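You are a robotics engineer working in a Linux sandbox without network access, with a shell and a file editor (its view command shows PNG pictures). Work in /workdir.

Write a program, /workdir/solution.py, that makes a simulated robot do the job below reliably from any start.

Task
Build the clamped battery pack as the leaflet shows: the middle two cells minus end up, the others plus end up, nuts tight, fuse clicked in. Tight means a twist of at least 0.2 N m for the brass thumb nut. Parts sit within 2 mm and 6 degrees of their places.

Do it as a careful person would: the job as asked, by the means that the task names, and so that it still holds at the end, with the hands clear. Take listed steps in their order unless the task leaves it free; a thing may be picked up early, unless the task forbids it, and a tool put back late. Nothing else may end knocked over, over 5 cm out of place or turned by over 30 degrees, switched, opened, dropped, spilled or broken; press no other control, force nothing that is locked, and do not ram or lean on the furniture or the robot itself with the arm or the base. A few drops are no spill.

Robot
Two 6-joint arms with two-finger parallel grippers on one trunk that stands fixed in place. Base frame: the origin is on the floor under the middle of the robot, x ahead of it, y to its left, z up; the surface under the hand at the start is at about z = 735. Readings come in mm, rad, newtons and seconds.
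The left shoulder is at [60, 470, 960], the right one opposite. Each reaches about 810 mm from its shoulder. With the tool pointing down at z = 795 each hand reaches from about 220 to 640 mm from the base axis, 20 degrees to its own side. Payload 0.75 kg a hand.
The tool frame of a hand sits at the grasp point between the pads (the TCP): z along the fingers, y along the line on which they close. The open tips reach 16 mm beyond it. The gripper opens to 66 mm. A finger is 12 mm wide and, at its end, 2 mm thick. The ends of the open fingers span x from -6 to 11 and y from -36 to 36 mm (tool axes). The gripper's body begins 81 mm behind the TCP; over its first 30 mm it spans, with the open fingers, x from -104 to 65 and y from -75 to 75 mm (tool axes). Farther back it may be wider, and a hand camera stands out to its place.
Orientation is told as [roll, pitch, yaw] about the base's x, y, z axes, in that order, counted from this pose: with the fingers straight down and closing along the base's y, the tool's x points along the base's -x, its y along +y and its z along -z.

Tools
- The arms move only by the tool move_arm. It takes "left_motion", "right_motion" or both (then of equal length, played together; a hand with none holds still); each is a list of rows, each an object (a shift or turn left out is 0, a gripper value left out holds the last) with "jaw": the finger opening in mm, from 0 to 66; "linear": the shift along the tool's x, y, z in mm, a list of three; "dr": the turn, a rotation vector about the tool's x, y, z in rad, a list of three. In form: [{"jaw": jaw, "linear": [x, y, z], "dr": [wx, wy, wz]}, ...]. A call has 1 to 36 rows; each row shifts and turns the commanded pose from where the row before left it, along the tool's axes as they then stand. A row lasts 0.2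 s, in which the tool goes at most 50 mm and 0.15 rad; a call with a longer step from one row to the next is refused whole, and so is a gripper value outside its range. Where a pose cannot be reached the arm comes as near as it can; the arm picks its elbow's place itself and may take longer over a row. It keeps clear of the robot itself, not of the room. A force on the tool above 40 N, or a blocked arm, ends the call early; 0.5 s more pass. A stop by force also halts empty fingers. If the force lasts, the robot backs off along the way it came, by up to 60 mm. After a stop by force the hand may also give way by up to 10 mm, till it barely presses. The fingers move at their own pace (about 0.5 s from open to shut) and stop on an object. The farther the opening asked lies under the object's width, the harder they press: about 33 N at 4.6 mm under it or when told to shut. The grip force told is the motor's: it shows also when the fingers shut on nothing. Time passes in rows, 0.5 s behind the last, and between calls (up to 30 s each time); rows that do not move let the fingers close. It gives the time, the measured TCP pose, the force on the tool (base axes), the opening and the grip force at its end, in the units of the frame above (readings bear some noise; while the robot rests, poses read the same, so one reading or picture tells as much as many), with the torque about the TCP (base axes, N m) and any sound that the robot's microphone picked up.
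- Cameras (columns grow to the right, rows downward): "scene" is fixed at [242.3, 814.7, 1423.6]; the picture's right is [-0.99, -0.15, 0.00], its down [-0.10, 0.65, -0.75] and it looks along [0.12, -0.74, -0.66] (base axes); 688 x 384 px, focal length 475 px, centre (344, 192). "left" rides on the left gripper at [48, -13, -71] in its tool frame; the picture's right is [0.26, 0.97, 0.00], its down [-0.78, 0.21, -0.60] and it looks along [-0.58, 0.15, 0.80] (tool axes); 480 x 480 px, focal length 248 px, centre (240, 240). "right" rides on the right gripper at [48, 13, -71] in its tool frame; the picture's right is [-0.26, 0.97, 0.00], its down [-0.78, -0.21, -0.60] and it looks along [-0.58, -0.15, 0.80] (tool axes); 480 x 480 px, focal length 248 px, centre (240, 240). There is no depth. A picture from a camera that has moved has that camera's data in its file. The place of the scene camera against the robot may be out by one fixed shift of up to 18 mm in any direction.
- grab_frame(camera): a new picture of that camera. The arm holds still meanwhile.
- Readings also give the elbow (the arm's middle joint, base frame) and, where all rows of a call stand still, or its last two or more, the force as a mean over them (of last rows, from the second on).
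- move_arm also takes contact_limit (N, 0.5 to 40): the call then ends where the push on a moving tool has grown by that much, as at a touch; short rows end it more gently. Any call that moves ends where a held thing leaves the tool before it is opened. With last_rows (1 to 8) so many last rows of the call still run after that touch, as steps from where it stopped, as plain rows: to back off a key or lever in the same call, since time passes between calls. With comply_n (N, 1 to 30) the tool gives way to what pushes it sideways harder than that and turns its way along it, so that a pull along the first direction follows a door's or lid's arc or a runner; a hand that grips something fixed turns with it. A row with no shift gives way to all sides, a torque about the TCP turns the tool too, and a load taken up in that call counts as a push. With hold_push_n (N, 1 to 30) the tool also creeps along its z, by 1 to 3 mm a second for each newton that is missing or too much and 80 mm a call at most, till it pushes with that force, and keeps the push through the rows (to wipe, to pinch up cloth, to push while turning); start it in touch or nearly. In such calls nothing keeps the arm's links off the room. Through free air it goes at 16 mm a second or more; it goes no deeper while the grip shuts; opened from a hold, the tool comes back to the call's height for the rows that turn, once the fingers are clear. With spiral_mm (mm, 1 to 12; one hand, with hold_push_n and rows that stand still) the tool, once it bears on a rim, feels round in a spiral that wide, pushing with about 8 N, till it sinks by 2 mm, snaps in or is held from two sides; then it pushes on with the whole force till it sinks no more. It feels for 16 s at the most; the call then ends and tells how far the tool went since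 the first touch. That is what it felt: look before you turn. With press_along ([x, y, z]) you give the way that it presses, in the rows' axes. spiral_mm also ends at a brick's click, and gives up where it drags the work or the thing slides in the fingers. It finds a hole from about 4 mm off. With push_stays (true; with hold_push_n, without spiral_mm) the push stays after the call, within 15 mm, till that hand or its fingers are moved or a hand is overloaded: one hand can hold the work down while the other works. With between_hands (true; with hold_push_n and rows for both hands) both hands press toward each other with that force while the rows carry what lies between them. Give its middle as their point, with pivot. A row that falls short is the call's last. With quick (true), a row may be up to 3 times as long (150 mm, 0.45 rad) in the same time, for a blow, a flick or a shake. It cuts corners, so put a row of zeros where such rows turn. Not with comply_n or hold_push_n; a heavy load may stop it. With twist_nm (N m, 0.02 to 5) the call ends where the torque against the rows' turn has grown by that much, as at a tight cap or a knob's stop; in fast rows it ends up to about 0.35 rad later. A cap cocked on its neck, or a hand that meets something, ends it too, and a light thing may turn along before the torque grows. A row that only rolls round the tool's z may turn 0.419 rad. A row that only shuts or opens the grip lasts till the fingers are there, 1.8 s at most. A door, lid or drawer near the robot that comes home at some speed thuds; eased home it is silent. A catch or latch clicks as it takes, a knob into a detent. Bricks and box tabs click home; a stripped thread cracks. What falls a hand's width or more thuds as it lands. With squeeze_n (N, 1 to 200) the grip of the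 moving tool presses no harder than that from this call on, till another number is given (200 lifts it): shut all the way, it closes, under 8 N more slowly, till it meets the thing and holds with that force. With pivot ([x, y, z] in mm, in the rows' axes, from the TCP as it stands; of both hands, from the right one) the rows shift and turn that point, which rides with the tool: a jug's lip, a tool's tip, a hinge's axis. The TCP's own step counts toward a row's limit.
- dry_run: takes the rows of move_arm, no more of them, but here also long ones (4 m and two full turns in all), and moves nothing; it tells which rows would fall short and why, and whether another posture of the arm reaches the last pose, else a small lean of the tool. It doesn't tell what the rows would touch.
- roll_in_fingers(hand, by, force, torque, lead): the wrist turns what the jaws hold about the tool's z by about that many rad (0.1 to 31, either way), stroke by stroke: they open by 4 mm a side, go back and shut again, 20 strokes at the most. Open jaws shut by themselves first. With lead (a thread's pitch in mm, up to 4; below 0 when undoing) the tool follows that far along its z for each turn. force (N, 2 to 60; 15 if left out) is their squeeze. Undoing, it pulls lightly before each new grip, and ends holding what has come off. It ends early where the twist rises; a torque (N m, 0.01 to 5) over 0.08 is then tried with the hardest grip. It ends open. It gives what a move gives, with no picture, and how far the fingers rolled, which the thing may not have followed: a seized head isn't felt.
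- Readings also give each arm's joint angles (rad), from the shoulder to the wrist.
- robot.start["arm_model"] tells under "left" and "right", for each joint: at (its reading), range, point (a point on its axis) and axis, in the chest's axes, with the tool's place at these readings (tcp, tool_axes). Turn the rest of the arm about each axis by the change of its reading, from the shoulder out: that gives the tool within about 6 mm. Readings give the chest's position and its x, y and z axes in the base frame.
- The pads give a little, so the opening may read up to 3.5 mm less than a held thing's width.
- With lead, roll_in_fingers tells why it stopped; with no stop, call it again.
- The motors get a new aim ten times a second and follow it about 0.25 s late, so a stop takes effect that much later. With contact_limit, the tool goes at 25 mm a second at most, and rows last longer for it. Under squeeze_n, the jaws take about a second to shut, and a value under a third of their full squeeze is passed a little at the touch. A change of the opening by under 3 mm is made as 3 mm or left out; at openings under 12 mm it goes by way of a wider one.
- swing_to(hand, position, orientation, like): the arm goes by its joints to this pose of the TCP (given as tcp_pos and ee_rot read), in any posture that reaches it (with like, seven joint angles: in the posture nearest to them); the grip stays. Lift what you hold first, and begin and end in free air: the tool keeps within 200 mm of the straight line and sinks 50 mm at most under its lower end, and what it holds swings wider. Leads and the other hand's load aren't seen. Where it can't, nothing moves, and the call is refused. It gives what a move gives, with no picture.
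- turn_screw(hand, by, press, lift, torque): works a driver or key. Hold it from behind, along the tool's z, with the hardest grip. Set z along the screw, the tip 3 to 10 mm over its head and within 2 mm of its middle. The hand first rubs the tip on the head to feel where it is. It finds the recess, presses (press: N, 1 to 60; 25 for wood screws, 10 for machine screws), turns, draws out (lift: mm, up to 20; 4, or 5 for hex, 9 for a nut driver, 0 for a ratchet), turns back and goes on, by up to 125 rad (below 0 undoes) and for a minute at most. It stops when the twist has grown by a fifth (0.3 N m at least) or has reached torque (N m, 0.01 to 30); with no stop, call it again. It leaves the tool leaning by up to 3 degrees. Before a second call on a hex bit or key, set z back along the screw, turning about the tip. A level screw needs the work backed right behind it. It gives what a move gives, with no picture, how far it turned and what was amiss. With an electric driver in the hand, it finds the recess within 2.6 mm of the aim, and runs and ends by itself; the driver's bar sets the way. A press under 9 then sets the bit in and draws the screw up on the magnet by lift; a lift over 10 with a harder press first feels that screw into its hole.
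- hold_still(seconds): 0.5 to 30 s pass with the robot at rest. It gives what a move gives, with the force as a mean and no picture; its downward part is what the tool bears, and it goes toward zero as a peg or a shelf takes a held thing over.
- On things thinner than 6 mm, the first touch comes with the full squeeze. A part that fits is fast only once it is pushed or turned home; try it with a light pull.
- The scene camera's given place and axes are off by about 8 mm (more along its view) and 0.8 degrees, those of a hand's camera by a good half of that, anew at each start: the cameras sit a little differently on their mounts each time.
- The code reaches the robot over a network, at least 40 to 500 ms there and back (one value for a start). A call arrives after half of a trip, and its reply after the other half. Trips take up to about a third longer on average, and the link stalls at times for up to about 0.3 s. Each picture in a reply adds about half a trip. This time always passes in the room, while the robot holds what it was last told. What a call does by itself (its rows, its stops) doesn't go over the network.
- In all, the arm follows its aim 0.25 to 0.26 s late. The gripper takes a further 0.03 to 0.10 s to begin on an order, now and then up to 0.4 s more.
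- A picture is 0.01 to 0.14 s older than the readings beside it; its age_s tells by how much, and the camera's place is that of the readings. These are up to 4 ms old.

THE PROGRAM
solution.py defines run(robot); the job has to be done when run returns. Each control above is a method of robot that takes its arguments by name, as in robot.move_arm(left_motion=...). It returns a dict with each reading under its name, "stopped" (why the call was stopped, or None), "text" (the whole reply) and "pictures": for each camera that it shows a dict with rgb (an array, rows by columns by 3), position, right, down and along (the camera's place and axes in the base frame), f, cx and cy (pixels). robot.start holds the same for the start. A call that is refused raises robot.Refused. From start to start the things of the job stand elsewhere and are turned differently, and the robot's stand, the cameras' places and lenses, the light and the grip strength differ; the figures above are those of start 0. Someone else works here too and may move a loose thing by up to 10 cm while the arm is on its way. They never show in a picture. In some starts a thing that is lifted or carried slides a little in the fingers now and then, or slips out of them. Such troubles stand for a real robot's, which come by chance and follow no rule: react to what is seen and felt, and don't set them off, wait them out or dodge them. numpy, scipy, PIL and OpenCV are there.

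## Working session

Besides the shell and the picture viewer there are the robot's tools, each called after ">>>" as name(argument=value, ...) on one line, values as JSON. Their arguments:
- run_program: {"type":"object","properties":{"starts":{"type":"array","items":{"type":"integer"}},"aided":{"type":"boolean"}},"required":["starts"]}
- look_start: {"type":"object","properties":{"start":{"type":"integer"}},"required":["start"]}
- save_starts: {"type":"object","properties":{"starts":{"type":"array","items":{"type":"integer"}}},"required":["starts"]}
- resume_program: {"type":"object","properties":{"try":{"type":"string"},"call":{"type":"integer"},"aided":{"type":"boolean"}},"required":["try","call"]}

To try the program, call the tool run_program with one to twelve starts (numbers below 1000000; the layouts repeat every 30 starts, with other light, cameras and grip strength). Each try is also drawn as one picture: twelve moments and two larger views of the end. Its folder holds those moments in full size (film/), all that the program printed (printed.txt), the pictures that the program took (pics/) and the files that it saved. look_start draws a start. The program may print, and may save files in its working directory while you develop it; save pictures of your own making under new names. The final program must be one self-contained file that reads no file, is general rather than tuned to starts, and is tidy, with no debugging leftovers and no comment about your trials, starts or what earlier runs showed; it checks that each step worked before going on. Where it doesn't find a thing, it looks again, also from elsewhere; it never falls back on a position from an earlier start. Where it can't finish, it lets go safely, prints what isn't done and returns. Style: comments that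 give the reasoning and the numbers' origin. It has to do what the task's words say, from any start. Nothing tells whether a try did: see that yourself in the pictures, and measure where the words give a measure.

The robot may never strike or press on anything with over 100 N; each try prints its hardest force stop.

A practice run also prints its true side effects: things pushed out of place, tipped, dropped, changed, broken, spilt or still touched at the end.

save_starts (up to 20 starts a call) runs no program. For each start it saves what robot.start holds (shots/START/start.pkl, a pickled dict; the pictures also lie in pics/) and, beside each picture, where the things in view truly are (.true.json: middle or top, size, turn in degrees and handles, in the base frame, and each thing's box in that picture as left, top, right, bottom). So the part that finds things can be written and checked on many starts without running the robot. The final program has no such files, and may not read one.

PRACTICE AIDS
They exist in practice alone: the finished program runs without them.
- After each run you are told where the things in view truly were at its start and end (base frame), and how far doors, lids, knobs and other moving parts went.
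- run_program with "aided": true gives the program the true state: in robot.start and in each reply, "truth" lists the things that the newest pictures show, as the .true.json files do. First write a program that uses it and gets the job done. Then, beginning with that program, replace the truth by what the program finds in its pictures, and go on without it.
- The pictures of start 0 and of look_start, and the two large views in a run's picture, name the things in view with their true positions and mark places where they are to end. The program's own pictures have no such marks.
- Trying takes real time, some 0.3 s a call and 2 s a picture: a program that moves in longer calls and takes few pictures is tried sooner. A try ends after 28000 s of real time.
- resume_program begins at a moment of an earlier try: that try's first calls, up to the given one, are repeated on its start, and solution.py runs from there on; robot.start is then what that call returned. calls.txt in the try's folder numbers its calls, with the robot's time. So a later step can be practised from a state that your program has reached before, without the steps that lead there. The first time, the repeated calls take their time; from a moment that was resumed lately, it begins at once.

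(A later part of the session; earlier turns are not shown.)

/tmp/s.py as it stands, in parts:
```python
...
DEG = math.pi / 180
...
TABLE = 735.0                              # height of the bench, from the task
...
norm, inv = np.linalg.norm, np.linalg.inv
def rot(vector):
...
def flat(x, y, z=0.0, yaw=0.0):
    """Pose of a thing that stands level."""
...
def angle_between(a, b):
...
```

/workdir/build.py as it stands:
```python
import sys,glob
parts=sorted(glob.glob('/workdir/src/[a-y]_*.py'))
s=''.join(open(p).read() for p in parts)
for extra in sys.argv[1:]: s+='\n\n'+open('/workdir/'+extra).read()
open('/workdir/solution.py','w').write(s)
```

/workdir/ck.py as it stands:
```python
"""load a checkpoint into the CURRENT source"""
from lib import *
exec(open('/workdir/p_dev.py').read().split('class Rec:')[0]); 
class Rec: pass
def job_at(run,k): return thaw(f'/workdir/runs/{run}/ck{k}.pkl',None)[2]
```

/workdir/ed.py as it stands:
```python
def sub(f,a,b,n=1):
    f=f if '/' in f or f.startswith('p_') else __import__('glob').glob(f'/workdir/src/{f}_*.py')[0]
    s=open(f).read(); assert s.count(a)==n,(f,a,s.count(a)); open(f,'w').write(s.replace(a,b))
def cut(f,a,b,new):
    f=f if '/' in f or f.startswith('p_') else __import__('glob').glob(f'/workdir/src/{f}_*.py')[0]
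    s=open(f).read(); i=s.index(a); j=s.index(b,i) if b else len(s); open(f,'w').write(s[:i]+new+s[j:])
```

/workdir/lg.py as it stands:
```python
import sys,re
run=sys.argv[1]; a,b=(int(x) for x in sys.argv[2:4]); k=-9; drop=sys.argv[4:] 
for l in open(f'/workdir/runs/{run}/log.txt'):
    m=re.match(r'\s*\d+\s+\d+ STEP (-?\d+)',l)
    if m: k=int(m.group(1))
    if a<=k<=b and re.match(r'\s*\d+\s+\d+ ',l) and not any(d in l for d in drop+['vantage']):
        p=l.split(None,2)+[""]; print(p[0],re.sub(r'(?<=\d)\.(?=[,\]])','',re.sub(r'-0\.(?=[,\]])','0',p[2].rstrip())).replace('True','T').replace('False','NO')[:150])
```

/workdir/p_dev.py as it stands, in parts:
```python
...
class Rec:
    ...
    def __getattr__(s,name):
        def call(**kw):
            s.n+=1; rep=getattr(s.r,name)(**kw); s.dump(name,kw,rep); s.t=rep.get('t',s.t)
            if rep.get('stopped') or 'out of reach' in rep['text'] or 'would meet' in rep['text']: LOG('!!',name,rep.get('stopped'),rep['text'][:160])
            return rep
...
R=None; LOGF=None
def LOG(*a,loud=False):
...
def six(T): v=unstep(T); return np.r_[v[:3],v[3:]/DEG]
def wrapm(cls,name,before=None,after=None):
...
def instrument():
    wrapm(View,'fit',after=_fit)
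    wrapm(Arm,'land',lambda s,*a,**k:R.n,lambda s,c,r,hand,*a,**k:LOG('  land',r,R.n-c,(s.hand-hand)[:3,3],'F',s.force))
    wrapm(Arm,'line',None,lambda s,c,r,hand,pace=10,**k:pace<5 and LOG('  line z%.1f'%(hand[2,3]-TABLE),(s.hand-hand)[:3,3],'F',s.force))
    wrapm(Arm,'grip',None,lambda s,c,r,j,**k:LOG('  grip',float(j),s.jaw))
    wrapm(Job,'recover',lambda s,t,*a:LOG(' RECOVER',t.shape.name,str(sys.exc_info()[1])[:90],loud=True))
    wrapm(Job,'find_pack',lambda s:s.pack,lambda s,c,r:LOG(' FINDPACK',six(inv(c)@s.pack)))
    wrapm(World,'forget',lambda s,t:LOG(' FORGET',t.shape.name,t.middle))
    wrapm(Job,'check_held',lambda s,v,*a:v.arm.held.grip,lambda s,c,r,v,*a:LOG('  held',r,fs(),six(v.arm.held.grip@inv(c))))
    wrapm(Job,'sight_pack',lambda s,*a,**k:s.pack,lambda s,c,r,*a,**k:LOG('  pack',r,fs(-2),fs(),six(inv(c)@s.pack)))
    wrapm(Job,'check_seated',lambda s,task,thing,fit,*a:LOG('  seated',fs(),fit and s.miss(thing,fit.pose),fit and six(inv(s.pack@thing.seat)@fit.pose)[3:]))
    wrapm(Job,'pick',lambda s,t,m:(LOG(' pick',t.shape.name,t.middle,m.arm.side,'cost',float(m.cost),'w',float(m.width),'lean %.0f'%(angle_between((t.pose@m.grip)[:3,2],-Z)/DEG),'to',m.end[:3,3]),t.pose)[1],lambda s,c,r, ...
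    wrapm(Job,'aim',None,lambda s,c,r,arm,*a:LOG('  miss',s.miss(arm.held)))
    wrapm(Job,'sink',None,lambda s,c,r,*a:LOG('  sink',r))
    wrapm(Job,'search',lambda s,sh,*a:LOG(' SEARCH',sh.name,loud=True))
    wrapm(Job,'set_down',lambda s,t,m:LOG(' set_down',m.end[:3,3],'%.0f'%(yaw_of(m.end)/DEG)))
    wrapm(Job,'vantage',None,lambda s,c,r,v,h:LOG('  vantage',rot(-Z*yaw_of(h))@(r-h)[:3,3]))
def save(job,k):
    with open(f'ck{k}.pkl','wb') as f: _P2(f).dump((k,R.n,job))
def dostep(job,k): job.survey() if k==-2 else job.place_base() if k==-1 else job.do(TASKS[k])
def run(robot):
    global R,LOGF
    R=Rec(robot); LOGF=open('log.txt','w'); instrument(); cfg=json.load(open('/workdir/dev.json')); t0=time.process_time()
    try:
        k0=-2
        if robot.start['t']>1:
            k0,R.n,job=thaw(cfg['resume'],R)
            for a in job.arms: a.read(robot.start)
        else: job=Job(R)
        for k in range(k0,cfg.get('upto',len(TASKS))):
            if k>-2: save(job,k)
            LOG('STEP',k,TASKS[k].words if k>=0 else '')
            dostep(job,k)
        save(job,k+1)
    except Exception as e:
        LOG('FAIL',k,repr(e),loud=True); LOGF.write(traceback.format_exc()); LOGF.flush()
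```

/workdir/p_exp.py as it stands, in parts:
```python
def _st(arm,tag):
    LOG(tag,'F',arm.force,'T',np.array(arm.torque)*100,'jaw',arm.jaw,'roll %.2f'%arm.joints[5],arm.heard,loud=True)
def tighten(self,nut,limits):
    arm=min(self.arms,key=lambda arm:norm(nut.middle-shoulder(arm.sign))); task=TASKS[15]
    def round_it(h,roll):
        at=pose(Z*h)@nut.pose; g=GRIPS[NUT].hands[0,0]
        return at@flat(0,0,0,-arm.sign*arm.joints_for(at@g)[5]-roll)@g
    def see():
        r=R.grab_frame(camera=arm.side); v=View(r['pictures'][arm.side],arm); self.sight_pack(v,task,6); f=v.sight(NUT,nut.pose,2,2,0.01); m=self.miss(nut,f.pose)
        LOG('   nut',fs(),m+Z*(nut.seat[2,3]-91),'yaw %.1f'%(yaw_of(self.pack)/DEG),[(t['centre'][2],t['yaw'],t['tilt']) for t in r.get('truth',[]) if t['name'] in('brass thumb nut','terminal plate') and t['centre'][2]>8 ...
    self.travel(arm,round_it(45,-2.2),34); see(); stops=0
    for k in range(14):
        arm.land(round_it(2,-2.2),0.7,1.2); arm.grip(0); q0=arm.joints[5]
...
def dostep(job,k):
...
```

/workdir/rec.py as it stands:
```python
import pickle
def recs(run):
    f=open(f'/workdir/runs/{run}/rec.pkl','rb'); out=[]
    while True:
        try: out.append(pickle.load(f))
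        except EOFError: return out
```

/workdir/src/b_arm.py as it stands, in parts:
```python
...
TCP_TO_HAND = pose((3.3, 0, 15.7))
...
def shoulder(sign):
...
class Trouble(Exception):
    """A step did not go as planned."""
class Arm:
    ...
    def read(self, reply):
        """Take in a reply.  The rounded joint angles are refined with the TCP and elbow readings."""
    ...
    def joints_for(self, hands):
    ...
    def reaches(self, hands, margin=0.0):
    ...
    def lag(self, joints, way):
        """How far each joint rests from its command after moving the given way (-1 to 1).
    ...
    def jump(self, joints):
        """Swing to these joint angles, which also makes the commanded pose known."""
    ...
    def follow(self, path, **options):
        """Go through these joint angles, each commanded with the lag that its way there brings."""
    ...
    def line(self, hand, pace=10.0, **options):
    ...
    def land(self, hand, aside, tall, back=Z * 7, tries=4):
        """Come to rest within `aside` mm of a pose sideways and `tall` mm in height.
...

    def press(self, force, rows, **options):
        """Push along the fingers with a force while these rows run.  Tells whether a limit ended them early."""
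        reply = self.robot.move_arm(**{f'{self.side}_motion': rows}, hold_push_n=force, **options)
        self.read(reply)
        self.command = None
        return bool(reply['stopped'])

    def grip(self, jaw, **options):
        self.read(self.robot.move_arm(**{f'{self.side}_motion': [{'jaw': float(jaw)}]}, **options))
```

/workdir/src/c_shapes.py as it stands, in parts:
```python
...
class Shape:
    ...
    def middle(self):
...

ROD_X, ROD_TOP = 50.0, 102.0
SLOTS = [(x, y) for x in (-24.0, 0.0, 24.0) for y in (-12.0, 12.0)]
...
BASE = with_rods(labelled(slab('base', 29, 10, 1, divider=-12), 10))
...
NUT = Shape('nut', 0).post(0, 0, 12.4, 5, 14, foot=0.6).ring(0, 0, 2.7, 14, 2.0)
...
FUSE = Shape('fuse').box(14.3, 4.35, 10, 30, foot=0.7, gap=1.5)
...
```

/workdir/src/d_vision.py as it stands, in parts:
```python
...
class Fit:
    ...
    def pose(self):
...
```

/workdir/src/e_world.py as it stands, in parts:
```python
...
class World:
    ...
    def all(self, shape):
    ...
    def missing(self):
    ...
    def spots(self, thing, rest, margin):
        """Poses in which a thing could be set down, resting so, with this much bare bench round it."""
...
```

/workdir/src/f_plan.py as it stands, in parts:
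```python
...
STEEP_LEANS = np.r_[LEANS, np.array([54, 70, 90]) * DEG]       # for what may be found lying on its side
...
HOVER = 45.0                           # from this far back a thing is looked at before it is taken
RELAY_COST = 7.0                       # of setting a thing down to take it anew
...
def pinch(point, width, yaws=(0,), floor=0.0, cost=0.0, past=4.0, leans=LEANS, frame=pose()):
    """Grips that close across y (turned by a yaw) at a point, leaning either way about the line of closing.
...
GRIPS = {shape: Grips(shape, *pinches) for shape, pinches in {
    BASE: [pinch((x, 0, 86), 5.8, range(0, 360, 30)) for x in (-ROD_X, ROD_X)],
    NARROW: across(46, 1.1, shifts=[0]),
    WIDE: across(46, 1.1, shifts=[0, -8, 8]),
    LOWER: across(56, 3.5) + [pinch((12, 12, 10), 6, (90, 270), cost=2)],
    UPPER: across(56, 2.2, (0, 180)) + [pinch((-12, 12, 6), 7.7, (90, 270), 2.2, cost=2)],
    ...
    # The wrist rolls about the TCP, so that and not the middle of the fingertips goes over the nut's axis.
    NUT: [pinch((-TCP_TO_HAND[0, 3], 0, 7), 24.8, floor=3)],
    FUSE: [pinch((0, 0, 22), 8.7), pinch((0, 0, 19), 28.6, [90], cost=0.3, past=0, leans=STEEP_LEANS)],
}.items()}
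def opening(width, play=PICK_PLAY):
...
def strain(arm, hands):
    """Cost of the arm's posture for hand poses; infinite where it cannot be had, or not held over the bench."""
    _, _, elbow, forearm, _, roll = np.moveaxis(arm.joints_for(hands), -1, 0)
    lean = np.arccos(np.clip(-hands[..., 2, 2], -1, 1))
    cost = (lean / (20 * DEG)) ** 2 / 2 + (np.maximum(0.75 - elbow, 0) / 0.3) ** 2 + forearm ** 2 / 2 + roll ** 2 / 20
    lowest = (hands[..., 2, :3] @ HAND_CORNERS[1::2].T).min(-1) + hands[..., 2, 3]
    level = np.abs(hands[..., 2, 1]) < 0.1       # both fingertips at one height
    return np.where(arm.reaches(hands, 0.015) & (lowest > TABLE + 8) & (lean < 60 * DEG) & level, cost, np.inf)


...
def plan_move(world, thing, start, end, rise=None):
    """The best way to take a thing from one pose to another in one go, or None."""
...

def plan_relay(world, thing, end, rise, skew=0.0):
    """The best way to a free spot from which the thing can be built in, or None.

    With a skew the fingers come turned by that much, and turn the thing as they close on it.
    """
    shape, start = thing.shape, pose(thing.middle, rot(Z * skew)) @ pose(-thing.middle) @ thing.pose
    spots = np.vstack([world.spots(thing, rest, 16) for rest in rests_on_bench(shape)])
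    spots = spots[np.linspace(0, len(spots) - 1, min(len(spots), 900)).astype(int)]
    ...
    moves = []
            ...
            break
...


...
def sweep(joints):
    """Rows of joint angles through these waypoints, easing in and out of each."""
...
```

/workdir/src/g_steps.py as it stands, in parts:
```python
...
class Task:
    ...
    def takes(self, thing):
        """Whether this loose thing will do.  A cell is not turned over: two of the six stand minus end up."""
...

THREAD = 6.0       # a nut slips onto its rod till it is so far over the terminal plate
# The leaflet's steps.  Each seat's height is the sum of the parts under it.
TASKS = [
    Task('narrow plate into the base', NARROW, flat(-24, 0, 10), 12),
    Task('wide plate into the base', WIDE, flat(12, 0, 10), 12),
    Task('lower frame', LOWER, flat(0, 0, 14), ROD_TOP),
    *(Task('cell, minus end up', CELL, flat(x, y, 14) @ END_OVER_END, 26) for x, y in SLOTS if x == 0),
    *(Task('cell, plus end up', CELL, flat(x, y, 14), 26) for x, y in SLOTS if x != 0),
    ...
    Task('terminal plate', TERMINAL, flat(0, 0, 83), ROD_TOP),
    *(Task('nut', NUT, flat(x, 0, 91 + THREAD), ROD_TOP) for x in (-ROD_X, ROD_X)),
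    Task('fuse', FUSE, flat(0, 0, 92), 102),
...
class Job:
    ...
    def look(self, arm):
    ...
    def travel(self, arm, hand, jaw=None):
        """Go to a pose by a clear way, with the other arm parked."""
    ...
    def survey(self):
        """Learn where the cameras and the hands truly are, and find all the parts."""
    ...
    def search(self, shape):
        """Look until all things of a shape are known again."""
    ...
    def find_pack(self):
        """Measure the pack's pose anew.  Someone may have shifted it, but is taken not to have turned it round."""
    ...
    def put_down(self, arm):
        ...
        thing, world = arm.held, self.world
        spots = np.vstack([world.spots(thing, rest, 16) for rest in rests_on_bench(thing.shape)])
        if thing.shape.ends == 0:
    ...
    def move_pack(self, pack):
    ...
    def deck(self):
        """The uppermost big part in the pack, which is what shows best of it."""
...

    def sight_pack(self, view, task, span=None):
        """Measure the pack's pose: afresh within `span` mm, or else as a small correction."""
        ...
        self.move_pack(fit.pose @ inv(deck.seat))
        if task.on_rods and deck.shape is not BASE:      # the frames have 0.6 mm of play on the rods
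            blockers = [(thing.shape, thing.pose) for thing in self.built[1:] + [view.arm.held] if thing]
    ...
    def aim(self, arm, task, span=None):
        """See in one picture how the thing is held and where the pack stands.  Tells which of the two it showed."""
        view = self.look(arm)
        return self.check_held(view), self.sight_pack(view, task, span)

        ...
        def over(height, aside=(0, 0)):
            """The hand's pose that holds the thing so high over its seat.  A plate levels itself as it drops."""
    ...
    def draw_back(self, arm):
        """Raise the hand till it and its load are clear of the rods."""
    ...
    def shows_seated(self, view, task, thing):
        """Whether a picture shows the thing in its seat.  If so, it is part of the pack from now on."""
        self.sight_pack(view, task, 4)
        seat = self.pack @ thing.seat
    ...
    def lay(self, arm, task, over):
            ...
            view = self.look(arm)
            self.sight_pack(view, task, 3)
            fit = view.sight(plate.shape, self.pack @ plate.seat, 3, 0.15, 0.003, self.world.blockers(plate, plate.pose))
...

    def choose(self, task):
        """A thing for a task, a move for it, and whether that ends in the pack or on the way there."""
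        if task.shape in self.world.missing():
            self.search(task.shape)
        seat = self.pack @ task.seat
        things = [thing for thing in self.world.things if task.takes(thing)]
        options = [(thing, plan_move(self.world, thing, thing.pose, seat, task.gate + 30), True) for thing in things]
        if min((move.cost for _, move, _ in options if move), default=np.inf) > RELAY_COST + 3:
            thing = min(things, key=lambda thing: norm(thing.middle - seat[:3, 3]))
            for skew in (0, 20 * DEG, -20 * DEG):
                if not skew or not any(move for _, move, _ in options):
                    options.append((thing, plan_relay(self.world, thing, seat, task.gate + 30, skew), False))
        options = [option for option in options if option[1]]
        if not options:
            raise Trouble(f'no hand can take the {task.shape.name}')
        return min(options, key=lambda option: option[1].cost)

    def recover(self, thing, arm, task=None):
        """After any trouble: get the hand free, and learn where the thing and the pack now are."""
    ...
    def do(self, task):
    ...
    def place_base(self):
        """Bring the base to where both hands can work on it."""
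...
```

View /workdir/v/a.png

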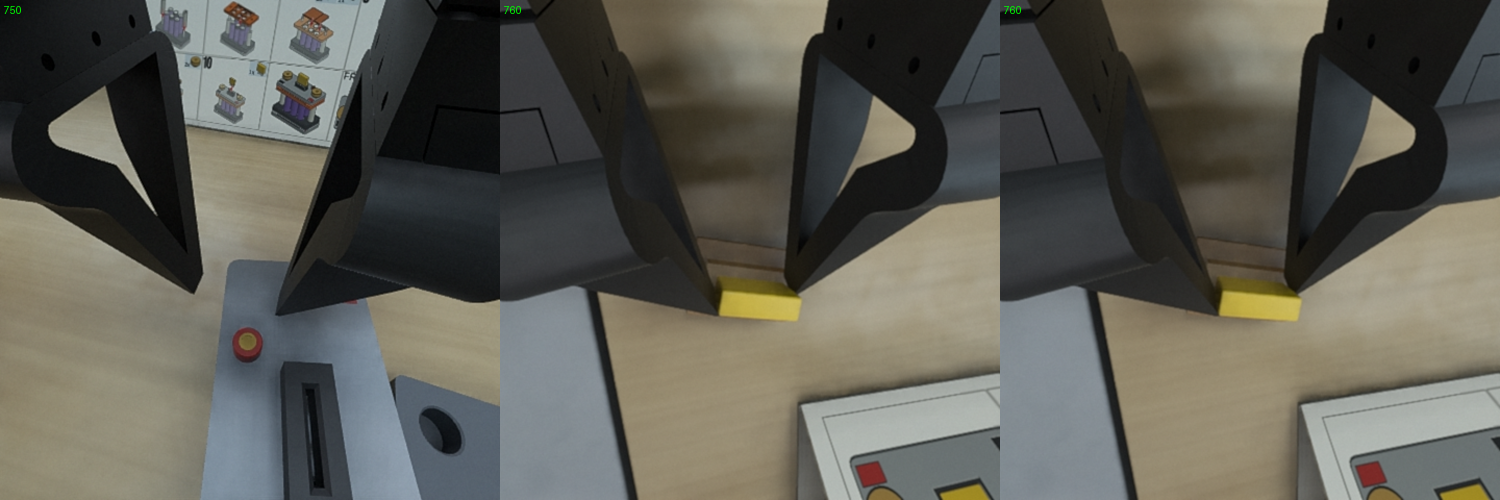

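```bash
cd /workdir && export OMP_NUM_THREADS=1 OPENBLAS_NUM_THREADS=1 && python3 - <<'E'
from ed import *
cut('b','    def press(self','    def grip(self','''    def press(self, force, rows, **options):
        """Push with a force while these rows run.  Tells whether a limit ended them early.

        The push is taken off afterwards, or the hand would drop by several mm as soon as the fingers open.
        """
        before = self.joints
        reply = self.robot.move_arm(**{f'{self.side}_motion': rows}, hold_push_n=force, **options)
        self.read(reply)
        heard, rest = self.heard, np.r_[before[:5], self.joints[5]]
        self.turned = abs(rest[5] - before[5])
        self.jump(rest - self.lag(rest, 0))
        self.heard += heard
        return bool(reply['stopped'])

''')
sub('f','''FUSE: [pinch((0, 0, 22), 8.7), pinch((0, 0, 19), 28.6, [90], cost=0.3, past=0, leans=STEEP_LEANS)],''',
'''FUSE: [pinch((0, 0, 23), 8.7, leans=STEEP_LEANS[:-2]), pinch((0, 0, 19), 28.6, [90], cost=0.3, past=0, leans=STEEP_LEANS)],''')
cut('g','    def choose(self','    def recover(','''    def choose(self, task):
        """A thing for a task, a move for it, and whether that ends in the pack or on the way there."""
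        if task.shape in self.world.missing():
            self.search(task.shape)
        world, seat, rise = self.world, self.pack @ task.seat, task.gate + 30
        things = [thing for thing in world.things if task.takes(thing)]
        # Where no hand gets square to a thing, the fingers come askew and turn it as they close.
        for skew in np.array([0, 10, -10, 20, -20]) * DEG:
            starts = {thing: pose(thing.middle, rot(Z * skew)) @ pose(-thing.middle) @ thing.pose for thing in things}
            options = [(thing, plan_move(world, thing, starts[thing], seat, rise), True) for thing in things]
            if min((move.cost for _, move, _ in options if move), default=np.inf) > RELAY_COST + 3:
                thing = min(things, key=lambda thing: norm(thing.middle - seat[:3, 3]))
                options.append((thing, plan_relay(world, thing, starts[thing], seat, rise), False))
            if any(move for _, move, _ in options):
                return min((option for option in options if option[1]), key=lambda option: option[1].cost)
        raise Trouble(f'no hand can take the {task.shape.name}')

''')
cut('f','def plan_relay(','    spots = np.vstack([world.spots(thing, rest, 16)','''def plan_relay(world, thing, start, end, rise):
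    """The best way to a free spot from which the thing can be built in, or None."""
    shape = thing.shape
''')
s=open('src/g_steps.py').read()
s+='''
    # ----- the nuts -----

    def turn(self, nut, angle, push, pace, limit):
        """Turn a nut by up to an angle, in strokes of the wrist.  Gives how far it went before the twist rose by `limit`."""
        arm = min(self.arms, key=lambda arm: norm(nut.middle - shoulder(arm.sign)))

        def wound_up(height):
            """The hand round the nut, so much above its usual grip, with the wrist rolled back for a stroke."""
            at, grip = pose(Z * height) @ nut.pose, GRIPS[NUT].hands[0, 0]
            return at @ flat(0, 0, 0, STROKE / 2 - arm.sign * arm.joints_for(at @ grip)[5]) @ grip

        self.travel(arm, wound_up(HOVER), opening(NUT_WIDTH))
        done = 0
        while True:
            if not self.sight_pack(self.look(arm), True, 6):
                raise Trouble('the pack is not where it was')
            arm.land(wound_up(2), 0.7, 1.2)
            arm.grip(0)
            if abs(arm.jaw - NUT_WIDTH + 1) > 3:
                raise Trouble('the fingers have missed the nut')
            rows = math.ceil(min(angle - done, STROKE) / pace)
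            tight = arm.press(push, [{'dr': [0, 0, pace]}] * rows, twist_nm=limit)
            arm.grip(opening(NUT_WIDTH))
            done += arm.turned
            nut.seat[2, 3] = max(nut.seat[2, 3] - LEAD * arm.turned / (2 * math.pi), CLAMPED)
            self.move_pack(self.pack)
            arm.line(pose(Z * 5) @ arm.hand, 5)
            if tight or done > angle - 2 * pace:
                self.draw_back(arm)
                return done if tight else np.inf
            arm.follow(sweep([arm.joints, arm.joints_for(wound_up(7))]))

    def tighten(self):
        """Run both nuts nearly down, then tighten them by turns: one alone would tip the terminal plate."""
        nuts = [thing for thing in self.built if thing.shape is NUT]
        for nut in nuts:
            self.turn(nut, (nut.seat[2, 3] - CLAMPED - 0.3) / LEAD * 2 * math.pi, 8, 0.13, 0.15)
        for _ in range(10):
            if max([self.turn(nut, 1.3, 20, 0.04, TWIST) for nut in nuts]) < 0.6:
                return
        raise Trouble('the nuts do not come tight')
'''
open('src/g_steps.py','w').write(s)
sub('g','THREAD = 6.0       # a nut slips onto its rod till it is so far over the terminal plate\n','''CLAMPED = 91.0     # the top of the terminal plate, which the nuts bear on
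THREAD = 6.0       # a nut slips onto its rod till it is so far over that
LEAD = 1.0         # and then goes down by this much a turn
TWIST = 0.3        # N m: half as much again as the task asks, to allow for the wrist's friction
STROKE = 4.4       # the roll of the wrist in one stroke, well within its range
''')
sub('g','flat(x, 0, 91 + THREAD)','flat(x, 0, CLAMPED + THREAD)')
sub('g','def sight_pack(self, view, task, span=None):','def sight_pack(self, view, on_rods, span=None):')
sub('g','if task.on_rods and deck.shape is not BASE:','if on_rods and deck.shape is not BASE:')
sub('g','self.sight_pack(view, task, span)','self.sight_pack(view, task.on_rods, span)')
sub('g','self.sight_pack(view, task, 4)','self.sight_pack(view, task.on_rods, 4)')
sub('g','self.sight_pack(view, task, 3)','self.sight_pack(view, False, 3)')
sub('f','NUT: [pinch((-TCP_TO_HAND[0, 3], 0, 7), 24.8, floor=3)],','NUT: [pinch((-TCP_TO_HAND[0, 3], 0, 7), NUT_WIDTH, floor=3)],')
sub('c',"ROD_X, ROD_TOP = 50.0, 102.0","ROD_X, ROD_TOP, NUT_WIDTH = 50.0, 102.0, 24.8")
sub('p_dev.py',"    wrapm(Job,'vantage'","    wrapm(Arm,'press',None,lambda s,c,r,f,rows,**k:LOG('  press',f,len(rows),r,'turned',float(s.turned),'F',s.force,s.heard))\n    wrapm(Job,'turn',lambda s,n,a,*b:LOG(' turn',float(a),n.seat[:3,3]))\n    wrapm(Job,'vantage'")
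sub('p_dev.py',"def dostep(job,k): job.survey() if k==-2 else job.place_base() if k==-1 else job.do(TASKS[k])","def dostep(job,k): job.survey() if k==-2 else job.place_base() if k==-1 else job.tighten() if k==17 else job.do(TASKS[min(k,17)])")
sub('p_dev.py',"cfg.get('upto',len(TASKS))","cfg.get('upto',19)")
sub('p_dev.py',"TASKS[k].words if k>=0 else ''","TASKS[k].words if 0<=k<17 else ''")
sub('p_dev.py',"            if rep.get('stopped') or","""            if rep.get('heard'): LOG('NOTE heard',name,rep['heard'])
            if name=='move_arm' and 'twist_nm' in kw: LOG('  twist T',np.array(rep[[k for k in kw if 'motion' in k][0][:-7]+'_wrist_torque'])*100,'F',np.array(rep[[k for k in kw if 'motion' in k][0][:-7]+'_ft_force']),str(rep.get('stopped'))[:90])
            elif rep.get('stopped') or""")
sub('p_dev.py',"rep['text'][:160])","'' if rep.get('stopped') else rep['text'][:160].replace('\\n',' '))")
open('p_exp.py','w').write('''def _st(arm,tag):
    LOG(tag,'F',arm.force,'T',np.array(arm.torque)*100,'jaw',arm.jaw,arm.heard,loud=True)
_ins=Job.insert
def insert(self,arm,task,over):
    if task.shape is not FUSE: return _ins(self,arm,task,over)
    arm.land(over(task.gate+3),0.6,2,tries=6); self.aim(arm,task)
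    for h in (8,5,2,-1,-4,-7,-10,-13):
        arm.line(over(h),3); _st(arm,f'fuse {h} {(arm.hand-over(0))[:3,3].round(1)}'); heard=arm.heard; self.look(arm)
        if heard: break
    arm.line(over(0),3); self.aim(arm,task)
Job.insert=insert
''')
E
python3 - <<'E'
from ck import *
job=job_at('025_start6',17)
f=job.world.all(FUSE)[0]; print(f.pose.round(2))
t=time.time(); th,m,fin=job.choose(TASKS[17]); print(m.arm.side,m.cost,m.width,fin,six(inv(f.pose)@m.start).round(1),m.arm.joints_for(m.start@m.grip).round(2),m.arm.joints_for(m.end@m.grip).round(2),angle_between((m.start@m.grip)[:3,2],-Z)/DEG,time.time()-t)
E
python3 build.py p_dev.py p_exp.py; cat dev.json
```

```text
[[  0.23  -0.97   0.   628.45]
 [  0.97   0.23   0.   -80.55]
 [  0.     0.     1.   741.  ]
 [  0.     0.     0.     1.  ]]
right 7.355325347856652 28.6 True [ 0.  0.  0.  0.  0. 10.] [ 0.75  1.18  0.71 -0.72  0.85  1.22] [ 0.92  0.77  1.21  0.76  0.92 -1.49] 41.0 0.5070555210113525
{"resume":"/workdir/runs/018_start6/ck15.pkl"}
```

```bash
cd /workdir && export OMP_NUM_THREADS=1 OPENBLAS_NUM_THREADS=1 && python3 - <<'E'
from ed import *
sub('f','''FUSE: [pinch((0, 0, 23), 8.7, leans=STEEP_LEANS[:-2]), pinch((0, 0, 19), 28.6, [90], cost=0.3, past=0, leans=STEEP_LEANS)],''',
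'''# A fuse that lies flat is taken by its ends, leaning one way, and stood up by leaning the other way.
    FUSE: [pinch((x, 0, 23), 8.7, cost=abs(x) / 7, leans=STEEP_LEANS) for x in (0, -7, 7)]
    + [pinch((0, 0, z), 28.6, [90], cost=cost, past=past, leans=STEEP_LEANS) for z, past, cost in ((22, 4, 0.5), (19, 0, 1.5))],''')
sub('f','''    level = np.abs(hands[..., 2, 1]) < 0.1       # both fingertips at one height
    return np.where(arm.reaches(hands, 0.015) & (lowest > TABLE + 8) & (lean < 60 * DEG) & level, cost, np.inf)''',
'''    clear = (lowest > TABLE + 8) & (hands[..., 2, 3] - 4.9 * np.sin(lean) > TABLE + 0.3)
    level = np.abs(hands[..., 2, 1]) < 0.1       # both fingertips at one height
    return np.where(arm.reaches(hands, 0.015) & clear & level & (lean < 60 * DEG), cost, np.inf)''')
E
python3 - <<'E'
from ck import *
job=job_at('025_start6',17)
f=job.world.all(FUSE)[0]; p=f.pose
for yaw in (0,5,10,-10):
  f.pose=p@flat(0,0,0,yaw*DEG); th,m,fin=job.choose(TASKS[17]); print(m.arm.side,round(m.cost,1),m.width,fin,six(inv(f.pose)@m.start).round(1)[5],m.grip[:3,3].round(1),m.arm.joints_for(m.start@m.grip).round(2),round(angle_between((m.start@m.grip)[:3,2],-Z)/DEG))
E
python3 build.py p_dev.py p_exp.py; grep -n "STEP 15" runs/018_start6/log.txt; tail -2 runs/018_start6/calls.txt
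```

```text
right 45.8 8.7 True -0.0 [-3.8  0.  20.6] [ 0.4   1.17  0.85  1.08  0.83 -1.57] 54
right 8.1 28.6 True 10.0 [ 0.  0. 19.] [ 0.72  1.18  0.67 -0.51  0.89 -2.17] 34
right 8.6 28.6 True 0.0 [ 0.  0. 19.] [ 0.75  1.18  0.71 -0.72  0.85  1.22] 41
right 31.9 8.7 True 0.0 [-4.8  0.  19.7] [ 0.5   1.17  0.68  0.44  0.88 -0.85] 34
456 989.9 s move_arm
457 990.2 s grab_frame
```

>>> resume_program(try="018_start6", call=457)

```text
start 6: the program ran to its end; ended at 1934 s after 362 calls; force stops 0; side effects: none; picture: runs/026_start6/film.png
truly, at the start (base frame, mm): pack base middle [332.0, 85.0, 786.0], turned 20.0 degrees; narrow copper plate middle [336.0, 442.0, 749.0], turned -99.0 degrees; wide copper plate middle [329.0, 392.0, 749.0], turned -99.0 degrees; wide copper plate middle [318.0, 325.0, 749.0], turned -99.0 degrees; narrow copper plate middle [310.0, 272.0, 749.0], turned -99.0 degrees; lower cell frame middle [501.0, 167.0, 741.0], turned 90.0 degrees; pack cell middle [328.0, -15.0, 771.0], turned -95.0 degrees; pack cell middle [366.0, -61.0, 771.0], turned -95.0 degrees; pack cell middle [320.0, -99.0, 771.0], turned -95.0 degrees; pack cell middle [370.0, -19.0, 771.0], turned -95.0 degrees; pack cell middle [324.0, -57.0, 771.0], turned -95.0 degrees; pack cell middle [362.0, -103.0, 771.0], turned -95.0 degrees; spacer sleeve middle [450.0, 275.0, 758.0], turned 145.0 degrees; spacer sleeve middle [619.0, 297.0, 758.0], turned -125.0 degrees; upper cell frame middle [419.0, 374.0, 740.0], turned -89.0 degrees; terminal plate middle [574.0, 195.0, 744.0], turned -91.0 degrees
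truly, at the end (base frame, mm): pack base middle [333.0, 113.0, 786.0], turned -4.0 degrees; lower cell frame middle [334.0, 113.0, 755.0], turned 176.0 degrees; pack cell middle [308.0, 103.0, 781.0], turned -23.0 degrees; pack cell middle [356.0, 100.0, 781.0], turned -29.0 degrees; pack cell middle [334.0, 125.0, 781.0], turned -124.0 degrees; pack cell middle [332.0, 101.0, 781.0], turned -101.0 degrees; pack cell middle [311.0, 127.0, 781.0], turned 147.0 degrees; pack cell middle [358.0, 123.0, 781.0], turned -79.0 degrees; spacer sleeve middle [284.0, 117.0, 784.0], turned -27.0 degrees; spacer sleeve middle [383.0, 110.0, 784.0], turned -170.0 degrees; upper cell frame middle [333.0, 114.0, 811.0], turned -4.0 degrees; terminal plate middle [334.0, 114.0, 827.0], turned -4.0 degrees; brass thumb nut middle [383.0, 110.0, 832.0], turned -1.0 degrees; brass thumb nut middle [283.0, 117.0, 833.0], turned -1.0 degrees; yellow fuse middle [625.0, -83.0, 756.0], turned -105.0 degrees; cell block middle [345.0, -59.0, 746.0], turned -95.0 degrees
truly, parts that move: blue shipping box inner wall turns from 90 (shut) to 0 (open) degrees: -0 at the start, -0 to -0 on the way, -0 at the end; blue shipping box wall top turns from 90 (shut) to 0 (open) degrees: -0 at the start, -0 to -0 on the way, -0 at the end; blue shipping box front wall turns from 90 (shut) to 0 (open) degrees: -0 at the start, -0 to -0 on the way, -0 at the end; blue shipping box left side turns from 90 (shut) to 0 (open) degrees: 0 at the start, 0 to 0 on the way, 0 at the end
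819 FAIL 17 Trouble('the pack is not where it was')
calls 819 cpu 10 ['181936'] 4080364
```

```bash
cd /workdir && python3 lg.py 026_start6 17 18 land grip | sed -e 's/stopped in row/row/; s/the commanded pose.*//' | awk '{print}' | (head -14; echo ...; tail -42)
```

```text
532 STEP 17
532 turn 35.81 [-50,0,97]
534 pack T term:0.87/0.37 rods:None [0.4,-0.2,0.4,0,0,-0.2]
540 twist T [46,11,-2] F [-0.1,0.6,13.2] None
541 press 8 34 NO turned 4.42 F [-3,4.1,-6.1]
546 pack T term:0.91/0.33 rods:None [-0.4,0.2,-0.2,0,0,0.2]
549 twist T [40,15,0] F [0.1,1.3,12.5] None
550 press 8 34 NO turned 4.41 F [-0.9,2.3,-4.9]
555 pack T term:0.89/0.33 rods:None [0,-0.5,-0.2,0,0,0.3]
558 twist T [-8,3,4] F [-1.8,5.4,9.2] None
559 press 8 34 NO turned 4.41 F [-2,3.7,-5.3]
564 pack T term:0.79/0.32 rods:None [0.4,-0.9,0.7,0,-0.1,-1.9]
567 twist T [38,15,-5] F [0.4,-0.1,13.4] None
568 press 8 34 NO turned 4.42 F [-1.1,2.9,-4.6]
...
```

```bash
cd /workdir && python3 lg.py 026_start6 17 18 land grip twist > v/t.txt; awk '/ pack /{p=$3" "$4" "$6; next} / press /{print $1,"press",$3,$4,$5,$7,"|",p; next} {print}' v/t.txt | cut -c1-110; grep twist runs/026_start6/log.txt | tail -12 | cut -c1-140
```

```text
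532 STEP 17
532 turn 35.81 [-50,0,97]
541 press 8 34 NO 4.42 | T term:0.87/0.37 [0.4,-0.2,0.4,0,0,-0.2]
550 press 8 34 NO 4.41 | T term:0.91/0.33 [-0.4,0.2,-0.2,0,0,0.2]
559 press 8 34 NO 4.41 | T term:0.89/0.33 [0,-0.5,-0.2,0,0,0.3]
568 press 8 34 NO 4.42 | T term:0.79/0.32 [0.4,-0.9,0.7,0,-0.1,-1.9]
577 press 8 34 NO 4.41 | T term:0.92/0.34 [-0.3,0.8,-0.4,-0.1,0,1.8]
586 press 8 34 NO 4.41 | T term:0.94/0.33 [-0.3,0.1,-0.4,0,0,0.1]
595 press 8 34 NO 4.41 | T term:0.92/0.32 [0,-0.3,0,-0.1,0,0]
605 press 8 34 NO 4.41 | T term:0.91/0.32 [0,0.2,0.2,0,0,-0.1]
615 press 8 4 NO 0.52 | T term:0.91/0.32 [-0.3,0.1,0,0,0,-0.3]
618 turn 35.81 [50,0,97]
624 press 8 34 NO 4.42 | T term:0.95/0.88 [0.2,0.7,0.2,0.3,0,-0.2]
633 press 8 34 NO 4.41 | T term:0.94/0.71 [0.2,-0.3,-0.2,0,0,-0.5]
642 press 8 34 NO 4.42 | T term:0.95/0.69 [0,0.8,0.1,0.1,0,0.5]
652 press 8 34 NO 4.42 | T term:0.95/0.69 [0.1,0.5,-0.2,0,0,0.6]
664 press 8 34 NO 4.42 | T term:0.95/0.69 [0.1,0.8,0.2,0,0,0.5]
676 press 8 34 NO 4.41 | T term:0.95/0.69 [-0.4,0.9,-0.1,0,0,0.9]
686 press 8 34 NO 4.41 | T term:0.94/0.69 [0.2,0.8,-0.1,0,0,0]
695 press 8 34 NO 4.42 | T term:0.94/0.68 [-0.2,0.3,0.2,0,0,0.8]
706 press 8 4 NO 0.51 | T term:0.93/0.69 [0.3,0.7,-0.1,0,0.1,0.4]
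709 turn 1.30 [-50,0,91.3]
716 press 20 33 NO 1.30 | T term:0.83/0.36 [0.2,0,-0.1,0,0,-0.6]
719 turn 1.30 [50,0,91.3]
727 press 20 33 NO 1.30 | T term:0.95/0.85 [1,2.3,-0.2,0,0,-2.2]
730 turn 1.30 [-50,0,91.1]
736 press 20 33 NO 1.30 | T term:0.86/0.36 [0.2,2.2,0.2,0,0,1.6]
739 turn 1.30 [50,0,91.1]
746 press 20 33 NO 1.30 | T term:0.96/0.86 [-1.6,1.7,-0.2,-0.1,0,-1.2]
749 turn 1.30 [-50,0,91]
758 press 20 33 NO 1.30 | T term:0.92/0.35 [1.9,1.4,-0.6,0,0,-0.5]
761 turn 1.30 [50,0,91]
770 press 20 33 T 1.27 | T term:0.95/0.84 [-1.4,1.9,0.5,-0.2,0.1,-2.6]
773 turn 1.30 [-50,0,91]
780 press 20 33 NO 1.30 | T term:0.87/0.33 [2.8,1.6,0.1,0,0,-1.9]
783 turn 1.30 [50,0,91]
791 press 20 33 T 0.52 | T term:0.96/0.86 [-0.8,1.5,-0.3,-0.1,0.1,-1.2]
794 turn 1.30 [-50,0,91]
803 press 20 33 NO 1.30 | T term:0.83/0.38 [0.8,1,0.2,0,-0.1,0.2]
806 turn 1.30 [50,0,91]
814 press 20 33 T 0.71 | T term:0.91/0.89 [0.8,-3.1,-0.2,0,0,-5.4]
817 turn 1.30 [-50,0,91]
 694   1627   twist T [36.,22.,1.] F [0.,0.3,13.8] None
 705   1652   twist T [24.,36.,7.] F [-0.5,0.4,13.2] None
 715   1676   twist T [19.,14.,20.] F [-4.2,6.,20.9] None
 726   1702   twist T [39.,45.,12.] F [-1.9,3.3,22.6] None
 735   1728   twist T [29.,32.,25.] F [-4.,6.4,22.1] None
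 745   1757   twist T [44.,53.,25.] F [-3.1,3.4,23.6] None
 757   1786   twist T [41.,30.,20.] F [-0.4,2.6,25.7] None
 769   1818   twist T [-11.,5.,-7.] F [1.,-0.8,5.6] stopped in row 33 (left hand): the torque grew by the amount asked; the commanded pose i
 779   1845   twist T [40.,30.,23.] F [-3.7,4.4,22.5] None
 790   1869   twist T [-16.,3.,-22.] F [0.9,-0.8,5.2] stopped in row 15 (left hand): the torque grew by the amount asked; the commanded pose
 802   1898   twist T [43.,41.,38.] F [-3.1,5.4,22.4] None
 813   1924   twist T [-10.,12.,-8.] F [-1.4,0.6,2.6] stopped in row 19 (left hand): the torque grew by the amount asked; the commanded pose
```

```bash
cd /workdir && tail -14 runs/026_start6/log.txt | cut -c1-140 | head -8; python3 sh.py 026_start6 712,797,819 && python3 - <<'E'
import cv2,glob
print(glob.glob('/workdir/runs/026_start6/film/*'))
E
```

```text
  File "solution.py", line 1958, in run
    dostep(job,k)
    ~~~~~~^^^^^^^
  File "solution.py", line 1945, in dostep
    def dostep(job,k): job.survey() if k==-2 else job.place_base() if k==-1 else job.tighten() if k==17 else job.do(TASKS[min(k,17)])
                                                                                 ~~~~~~~~~~~^^
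  File "solution.py", line 1865, in tighten
    if max([self.turn(nut, 1.3, 20, 0.04, TWIST) for nut in nuts]) < 0.6:
['/workdir/runs/026_start6/film/07_1520s.png', '/workdir/runs/026_start6/film/10_1872s.png', '/workdir/runs/026_start6/film/11_1934s.png', '/workdir/runs/026_start6/film/06_1444s.png', '/workdir/runs/026_start6/film/05_1371s.png', '/workdir/runs/026_start6/film/00_990s.png', '/workdir/runs/026_start6/film/09_1777s.png', '/workdir/runs/026_start6/film/04_1297s.png', '/workdir/runs/026_start6/film/08_1601s.png', '/workdir/runs/026_start6/film/01_1044s.png', '/workdir/runs/026_start6/film/03_1229s.png', '/workdir/runs/026_start6/film/02_1101s.png']
```

View /workdir/v/a.png

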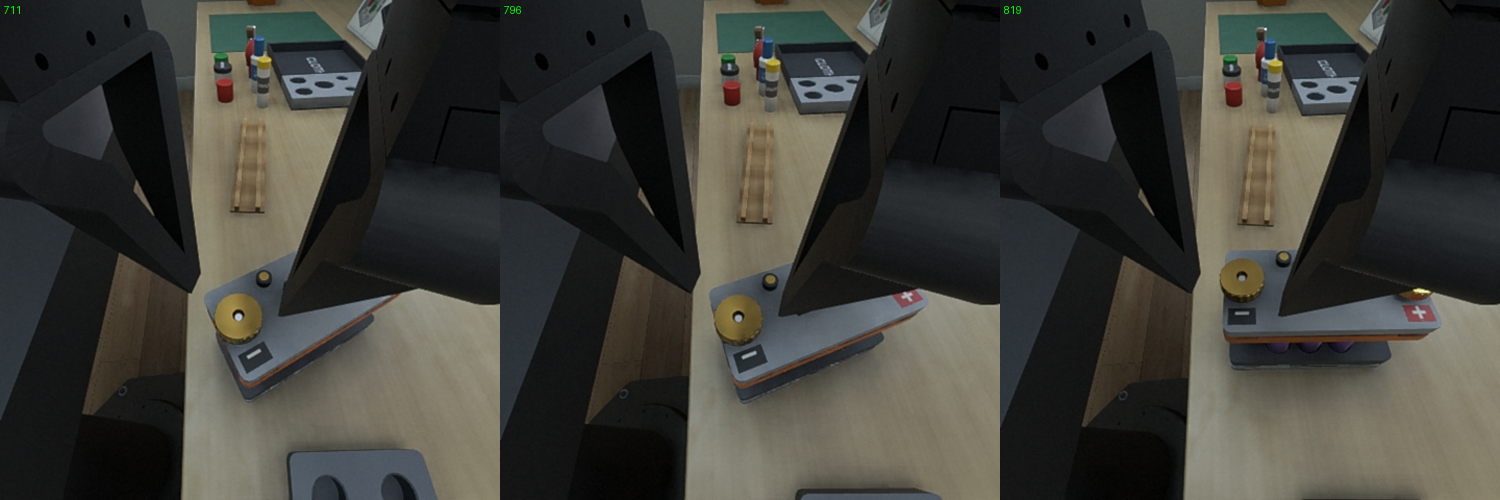

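```bash
cd /workdir && cat >> p_exp.py <<'E'
def probe(self,nut,plan,push=25,top=.36):
    arm=min(self.arms,key=lambda arm:norm(nut.middle-shoulder(arm.sign)))
    def wound_up(height):
        at,grip=pose(Z*height)@nut.pose,GRIPS[NUT].hands[0,0]
        return at@flat(0,0,0,1.5-arm.sign*arm.joints_for(at@grip)[5])@grip
    def truth():
        T=R.grab_frame(camera=arm.side).get('truth',[]); n=[t for t in T if 'nut' in t['name']]; p=[t for t in T if t['name']=='terminal plate']
        n=min(n,key=lambda t:norm(t['centre'][:2]-nut.middle[:2])) if n else None
        return (n and n['yaw'],p and p[0]['yaw'],p and p[0]['tilt'])
    self.travel(arm,wound_up(HOVER),35)
    if not self.sight_pack(self.look(arm),True,8): self.find_pack(); self.travel(arm,wound_up(HOVER),35); self.sight_pack(self.look(arm),True,8)
    out=[str(truth())]; arm.land(wound_up(2),.7,1.2); arm.grip(0); before=arm.joints
    for d in plan:
        arm.read(R.move_arm(**{arm.side+'_motion':[{'dr':[0,0,d/10]}]*10+[{'dr':[0,0,0]}]*2},hold_push_n=push)); tz=arm.torque[2]
        out.append('%.2f:%.2f%s'%(abs(arm.joints[5]-before[5]),tz,truth()))
        if tz>top: break
    rest=np.r_[before[:5],arm.joints[5]]; arm.jump(rest-arm.lag(rest,0)); arm.grip(35); arm.line(pose(Z*5)@arm.hand,5); self.draw_back(arm)
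    print('nut',nut.seat[0,3],' '.join(out).replace('.0,',',').replace(', ',','),truth())
def tighten(self):
    nuts=[t for t in self.built if t.shape is NUT]
    for nut in nuts: self.turn(nut,(THREAD-.4)*2*math.pi,8,.13,.15)
    for k in range(3):
        for nut in nuts: probe(self,nut,[.5]*6)
    for nut in nuts: probe(self,nut,[-.1,-.1,-.1,-.2]+[.25]*6)
Job.tighten=tighten
E
python3 build.py p_dev.py p_exp.py
```

```text
(no output)
```

>>> resume_program(try="018_start6", call=457, aided=true)

```text
start 6: the program ran to its end; ended at 2295 s after 524 calls; force stops 0; side effects: none; picture: runs/027_start6/film.png
truly, at the start (base frame, mm): pack base middle [332.0, 85.0, 786.0], turned 20.0 degrees; narrow copper plate middle [336.0, 442.0, 749.0], turned -99.0 degrees; wide copper plate middle [329.0, 392.0, 749.0], turned -99.0 degrees; wide copper plate middle [318.0, 325.0, 749.0], turned -99.0 degrees; narrow copper plate middle [310.0, 272.0, 749.0], turned -99.0 degrees; lower cell frame middle [501.0, 167.0, 741.0], turned 90.0 degrees; pack cell middle [328.0, -15.0, 771.0], turned -95.0 degrees; pack cell middle [366.0, -61.0, 771.0], turned -95.0 degrees; pack cell middle [320.0, -99.0, 771.0], turned -95.0 degrees; pack cell middle [370.0, -19.0, 771.0], turned -95.0 degrees; pack cell middle [324.0, -57.0, 771.0], turned -95.0 degrees; pack cell middle [362.0, -103.0, 771.0], turned -95.0 degrees; spacer sleeve middle [450.0, 275.0, 758.0], turned 145.0 degrees; spacer sleeve middle [619.0, 297.0, 758.0], turned -125.0 degrees; upper cell frame middle [419.0, 374.0, 740.0], turned -89.0 degrees; terminal plate middle [574.0, 195.0, 744.0], turned -91.0 degrees
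truly, at the end (base frame, mm): pack base middle [342.0, 127.0, 786.0], turned -20.0 degrees; terminal plate middle [342.0, 127.0, 827.0], turned -20.0 degrees; brass thumb nut middle [295.0, 144.0, 833.0], turned -22.0 degrees; copper penlight middle [535.0, -240.0, 745.0], turned -87.0 degrees; fuse stand middle [625.0, -84.0, 742.0], turned -104.0 degrees; swab tube middle [365.0, 525.0, 773.0], turned -90.0 degrees; cell block middle [345.0, -59.0, 746.0], turned -95.0 degrees; blue shipping box left side middle [441.0, -339.0, 736.0], turned to 0.0 degrees (shut 90.0, open 0.0); blue shipping box left back ear middle [527.0, -339.0, 736.0], turned to 0.0 degrees (shut 90.0, open 0.0); lens spray middle [365.0, 590.0, 779.0], turned -90.0 degrees; colour filter middle [297.0, 560.0, 751.0], turned -90.0 degrees; blue shipping box left front ear middle [354.0, -339.0, 736.0], turned to -0.0 degrees (shut 90.0, open 0.0); plate rest middle [322.0, 353.0, 741.0], turned -9.0 degrees; blue shipping box left lid wing middle [610.0, -350.0, 736.0], turned to 0.0 degrees (shut 90.0, open 0.0); grease pot middle [297.0, 630.0, 753.0], turned -90.0 degrees; dust blower middle [365.0, 660.0, 779.0], turned -90.0 degrees
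truly, parts that move: blue shipping box inner wall turns from 90 (shut) to 0 (open) degrees: -0 at the start, -0 to -0 on the way, -0 at the end; blue shipping box wall top turns from 90 (shut) to 0 (open) degrees: -0 at the start, -0 to -0 on the way, -0 at the end; blue shipping box front wall turns from 90 (shut) to 0 (open) degrees: -0 at the start, -0 to -0 on the way, -0 at the end; blue shipping box left side turns from 90 (shut) to 0 (open) degrees: 0 at the start, 0 to 0 on the way, 0 at the end; blue shipping box right side turns from 90 (shut) to 0 (open) degrees: 0 at the start, 0 to 0 on the way, 0 at the end; blue shipping box left lid wing turns from 90 (shut) to 0 (open) degrees: 0 at the start, 0 to 0 on the way, 0 at the end; blue shipping box left front ear turns from 90 (shut) to 0 (open) degrees: -0 at the start, -0 to -0 on the way, -0 at the end; blue shipping box left back ear turns from 90 (shut) to 0 (open) degrees: 0 at the start, 0 to 0 on the way, 0 at the end
nut -50.0 (9,22,0) 0.49:0.09(-15,21,2) 0.99:0.15(-43,22,1) 1.48:0.24(-72,23,1) 1.97:0.23(-100,23,0) 2.47:0.24(-128,22,1) 2.97:0.27(-157,22,1) (-157.0, 19.0, 0)
nut 50.000000000000114 (-76,19,0) 0.49:0.07(-96,18,1) 0.99:0.06(-124,14,0) 1.48:0.16(-151,12,0) 1.97:0.25(-178,12,1) 2.47:0.36(155,12,1) 2.97:0.27(127,12,1) (128.0, 15.0, 1)
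nut -50.0 (-162,15,1) 0.49:0.13(176,15,0) 0.98:0.26(148,15,0) 1.48:0.34(119,15,0) 1.97:0.45(92,15,0) (90.0, 12.0, 0)
nut 50.000000000000114 (122,12,0) 0.48:0.22(101,5,0) 0.97:0.29(72,0,1) 1.47:0.32(44,0,0) 1.97:0.24(6,-1,0) 2.47:0.33(-25,-1,1) 2.97:0.32(-53,-1,0) (-52.0, 0.0, 1)
nut -50.0 (80,0,1) 0.48:0.21(61,0,0) 0.97:0.26(33,0,0) 1.46:0.47(5,1,0) (6.0, -2.0, 1)
nut 50.000000000000114 (-54,-2,1) 0.48:0.24(-73,-12,0) 0.98:0.37(-90,-17,0) (-89.0, -16.0, 1)
nut -50.0 (-8,-16,1) 0.09:-0.11(-6,-15,0) 0.19:-0.16(0,-15,0) 0.28:-0.27(5,-14,0) 0.48:-0.24(16,-14,0) 0.28:0.25(5,-15,0) 0.03:0.36(-7,-15,0) 0.22:0.38(-21,-15,0) (-21.0, -17.0, 1)
nut 50.000000000000114 (-88,-17,1) 0.09:-0.08(-88,-20,1) 0.18:-0.17(-83,-19,1) 0.28:-0.18(-77,-18,1) 0.48:-0.16(-66,-17,0) 0.26:0.15(-78,-17,0) 0.02:0.31(-89,-19,0) 0.22:0.46(-102,-20,0) (-101.0, -19.0, 1)
902 fuse 8 [-0.2  0.7  8.6] F [4.7,8.5,3.1] T [-26.,11.,1.] jaw 28.60 
904 fuse 5 [-0.2  1.2  8.6] F [-4.,-7.4,9.] T [4.,-2.,4.] jaw 28.60 
906 fuse 2 [-0.1  1.6  8.6] F [-2.7,-5.5,7.5] T [11.,0.,4.] jaw 28.60 
908 fuse -1 [0.8 2.5 8.9] F [0.1,1.1,9.6] T [-27.,18.,12.] jaw 28.60 
910 fuse -4 [0.8 3.8 9. ] F [-3.4,-7.5,12.2] T [19.,4.,1.] jaw 28.60 
912 fuse -7 [0.8 3.2 8.5] F [0.7,2.3,13.1] T [-24.,21.,12.] jaw 28.50 
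914 fuse -10 [1.1 4.1 8.7] F [-3.7,-6.1,14.1] T [-22.,19.,13.] jaw 28.50 
916 fuse -13 [1.7 5.  8.9] F [-8.1,-12.2,14.] T [22.,2.,3.] jaw 28.50 
Trouble: the fuse does not show in its seat.
922  RECOVER fuse the fuse does not show in its seat
934  SEARCH fuse
981 FAIL 18 Trouble('a fuse is nowhere to be seen')
calls 981 cpu 20 ['209788'] 4080364
```

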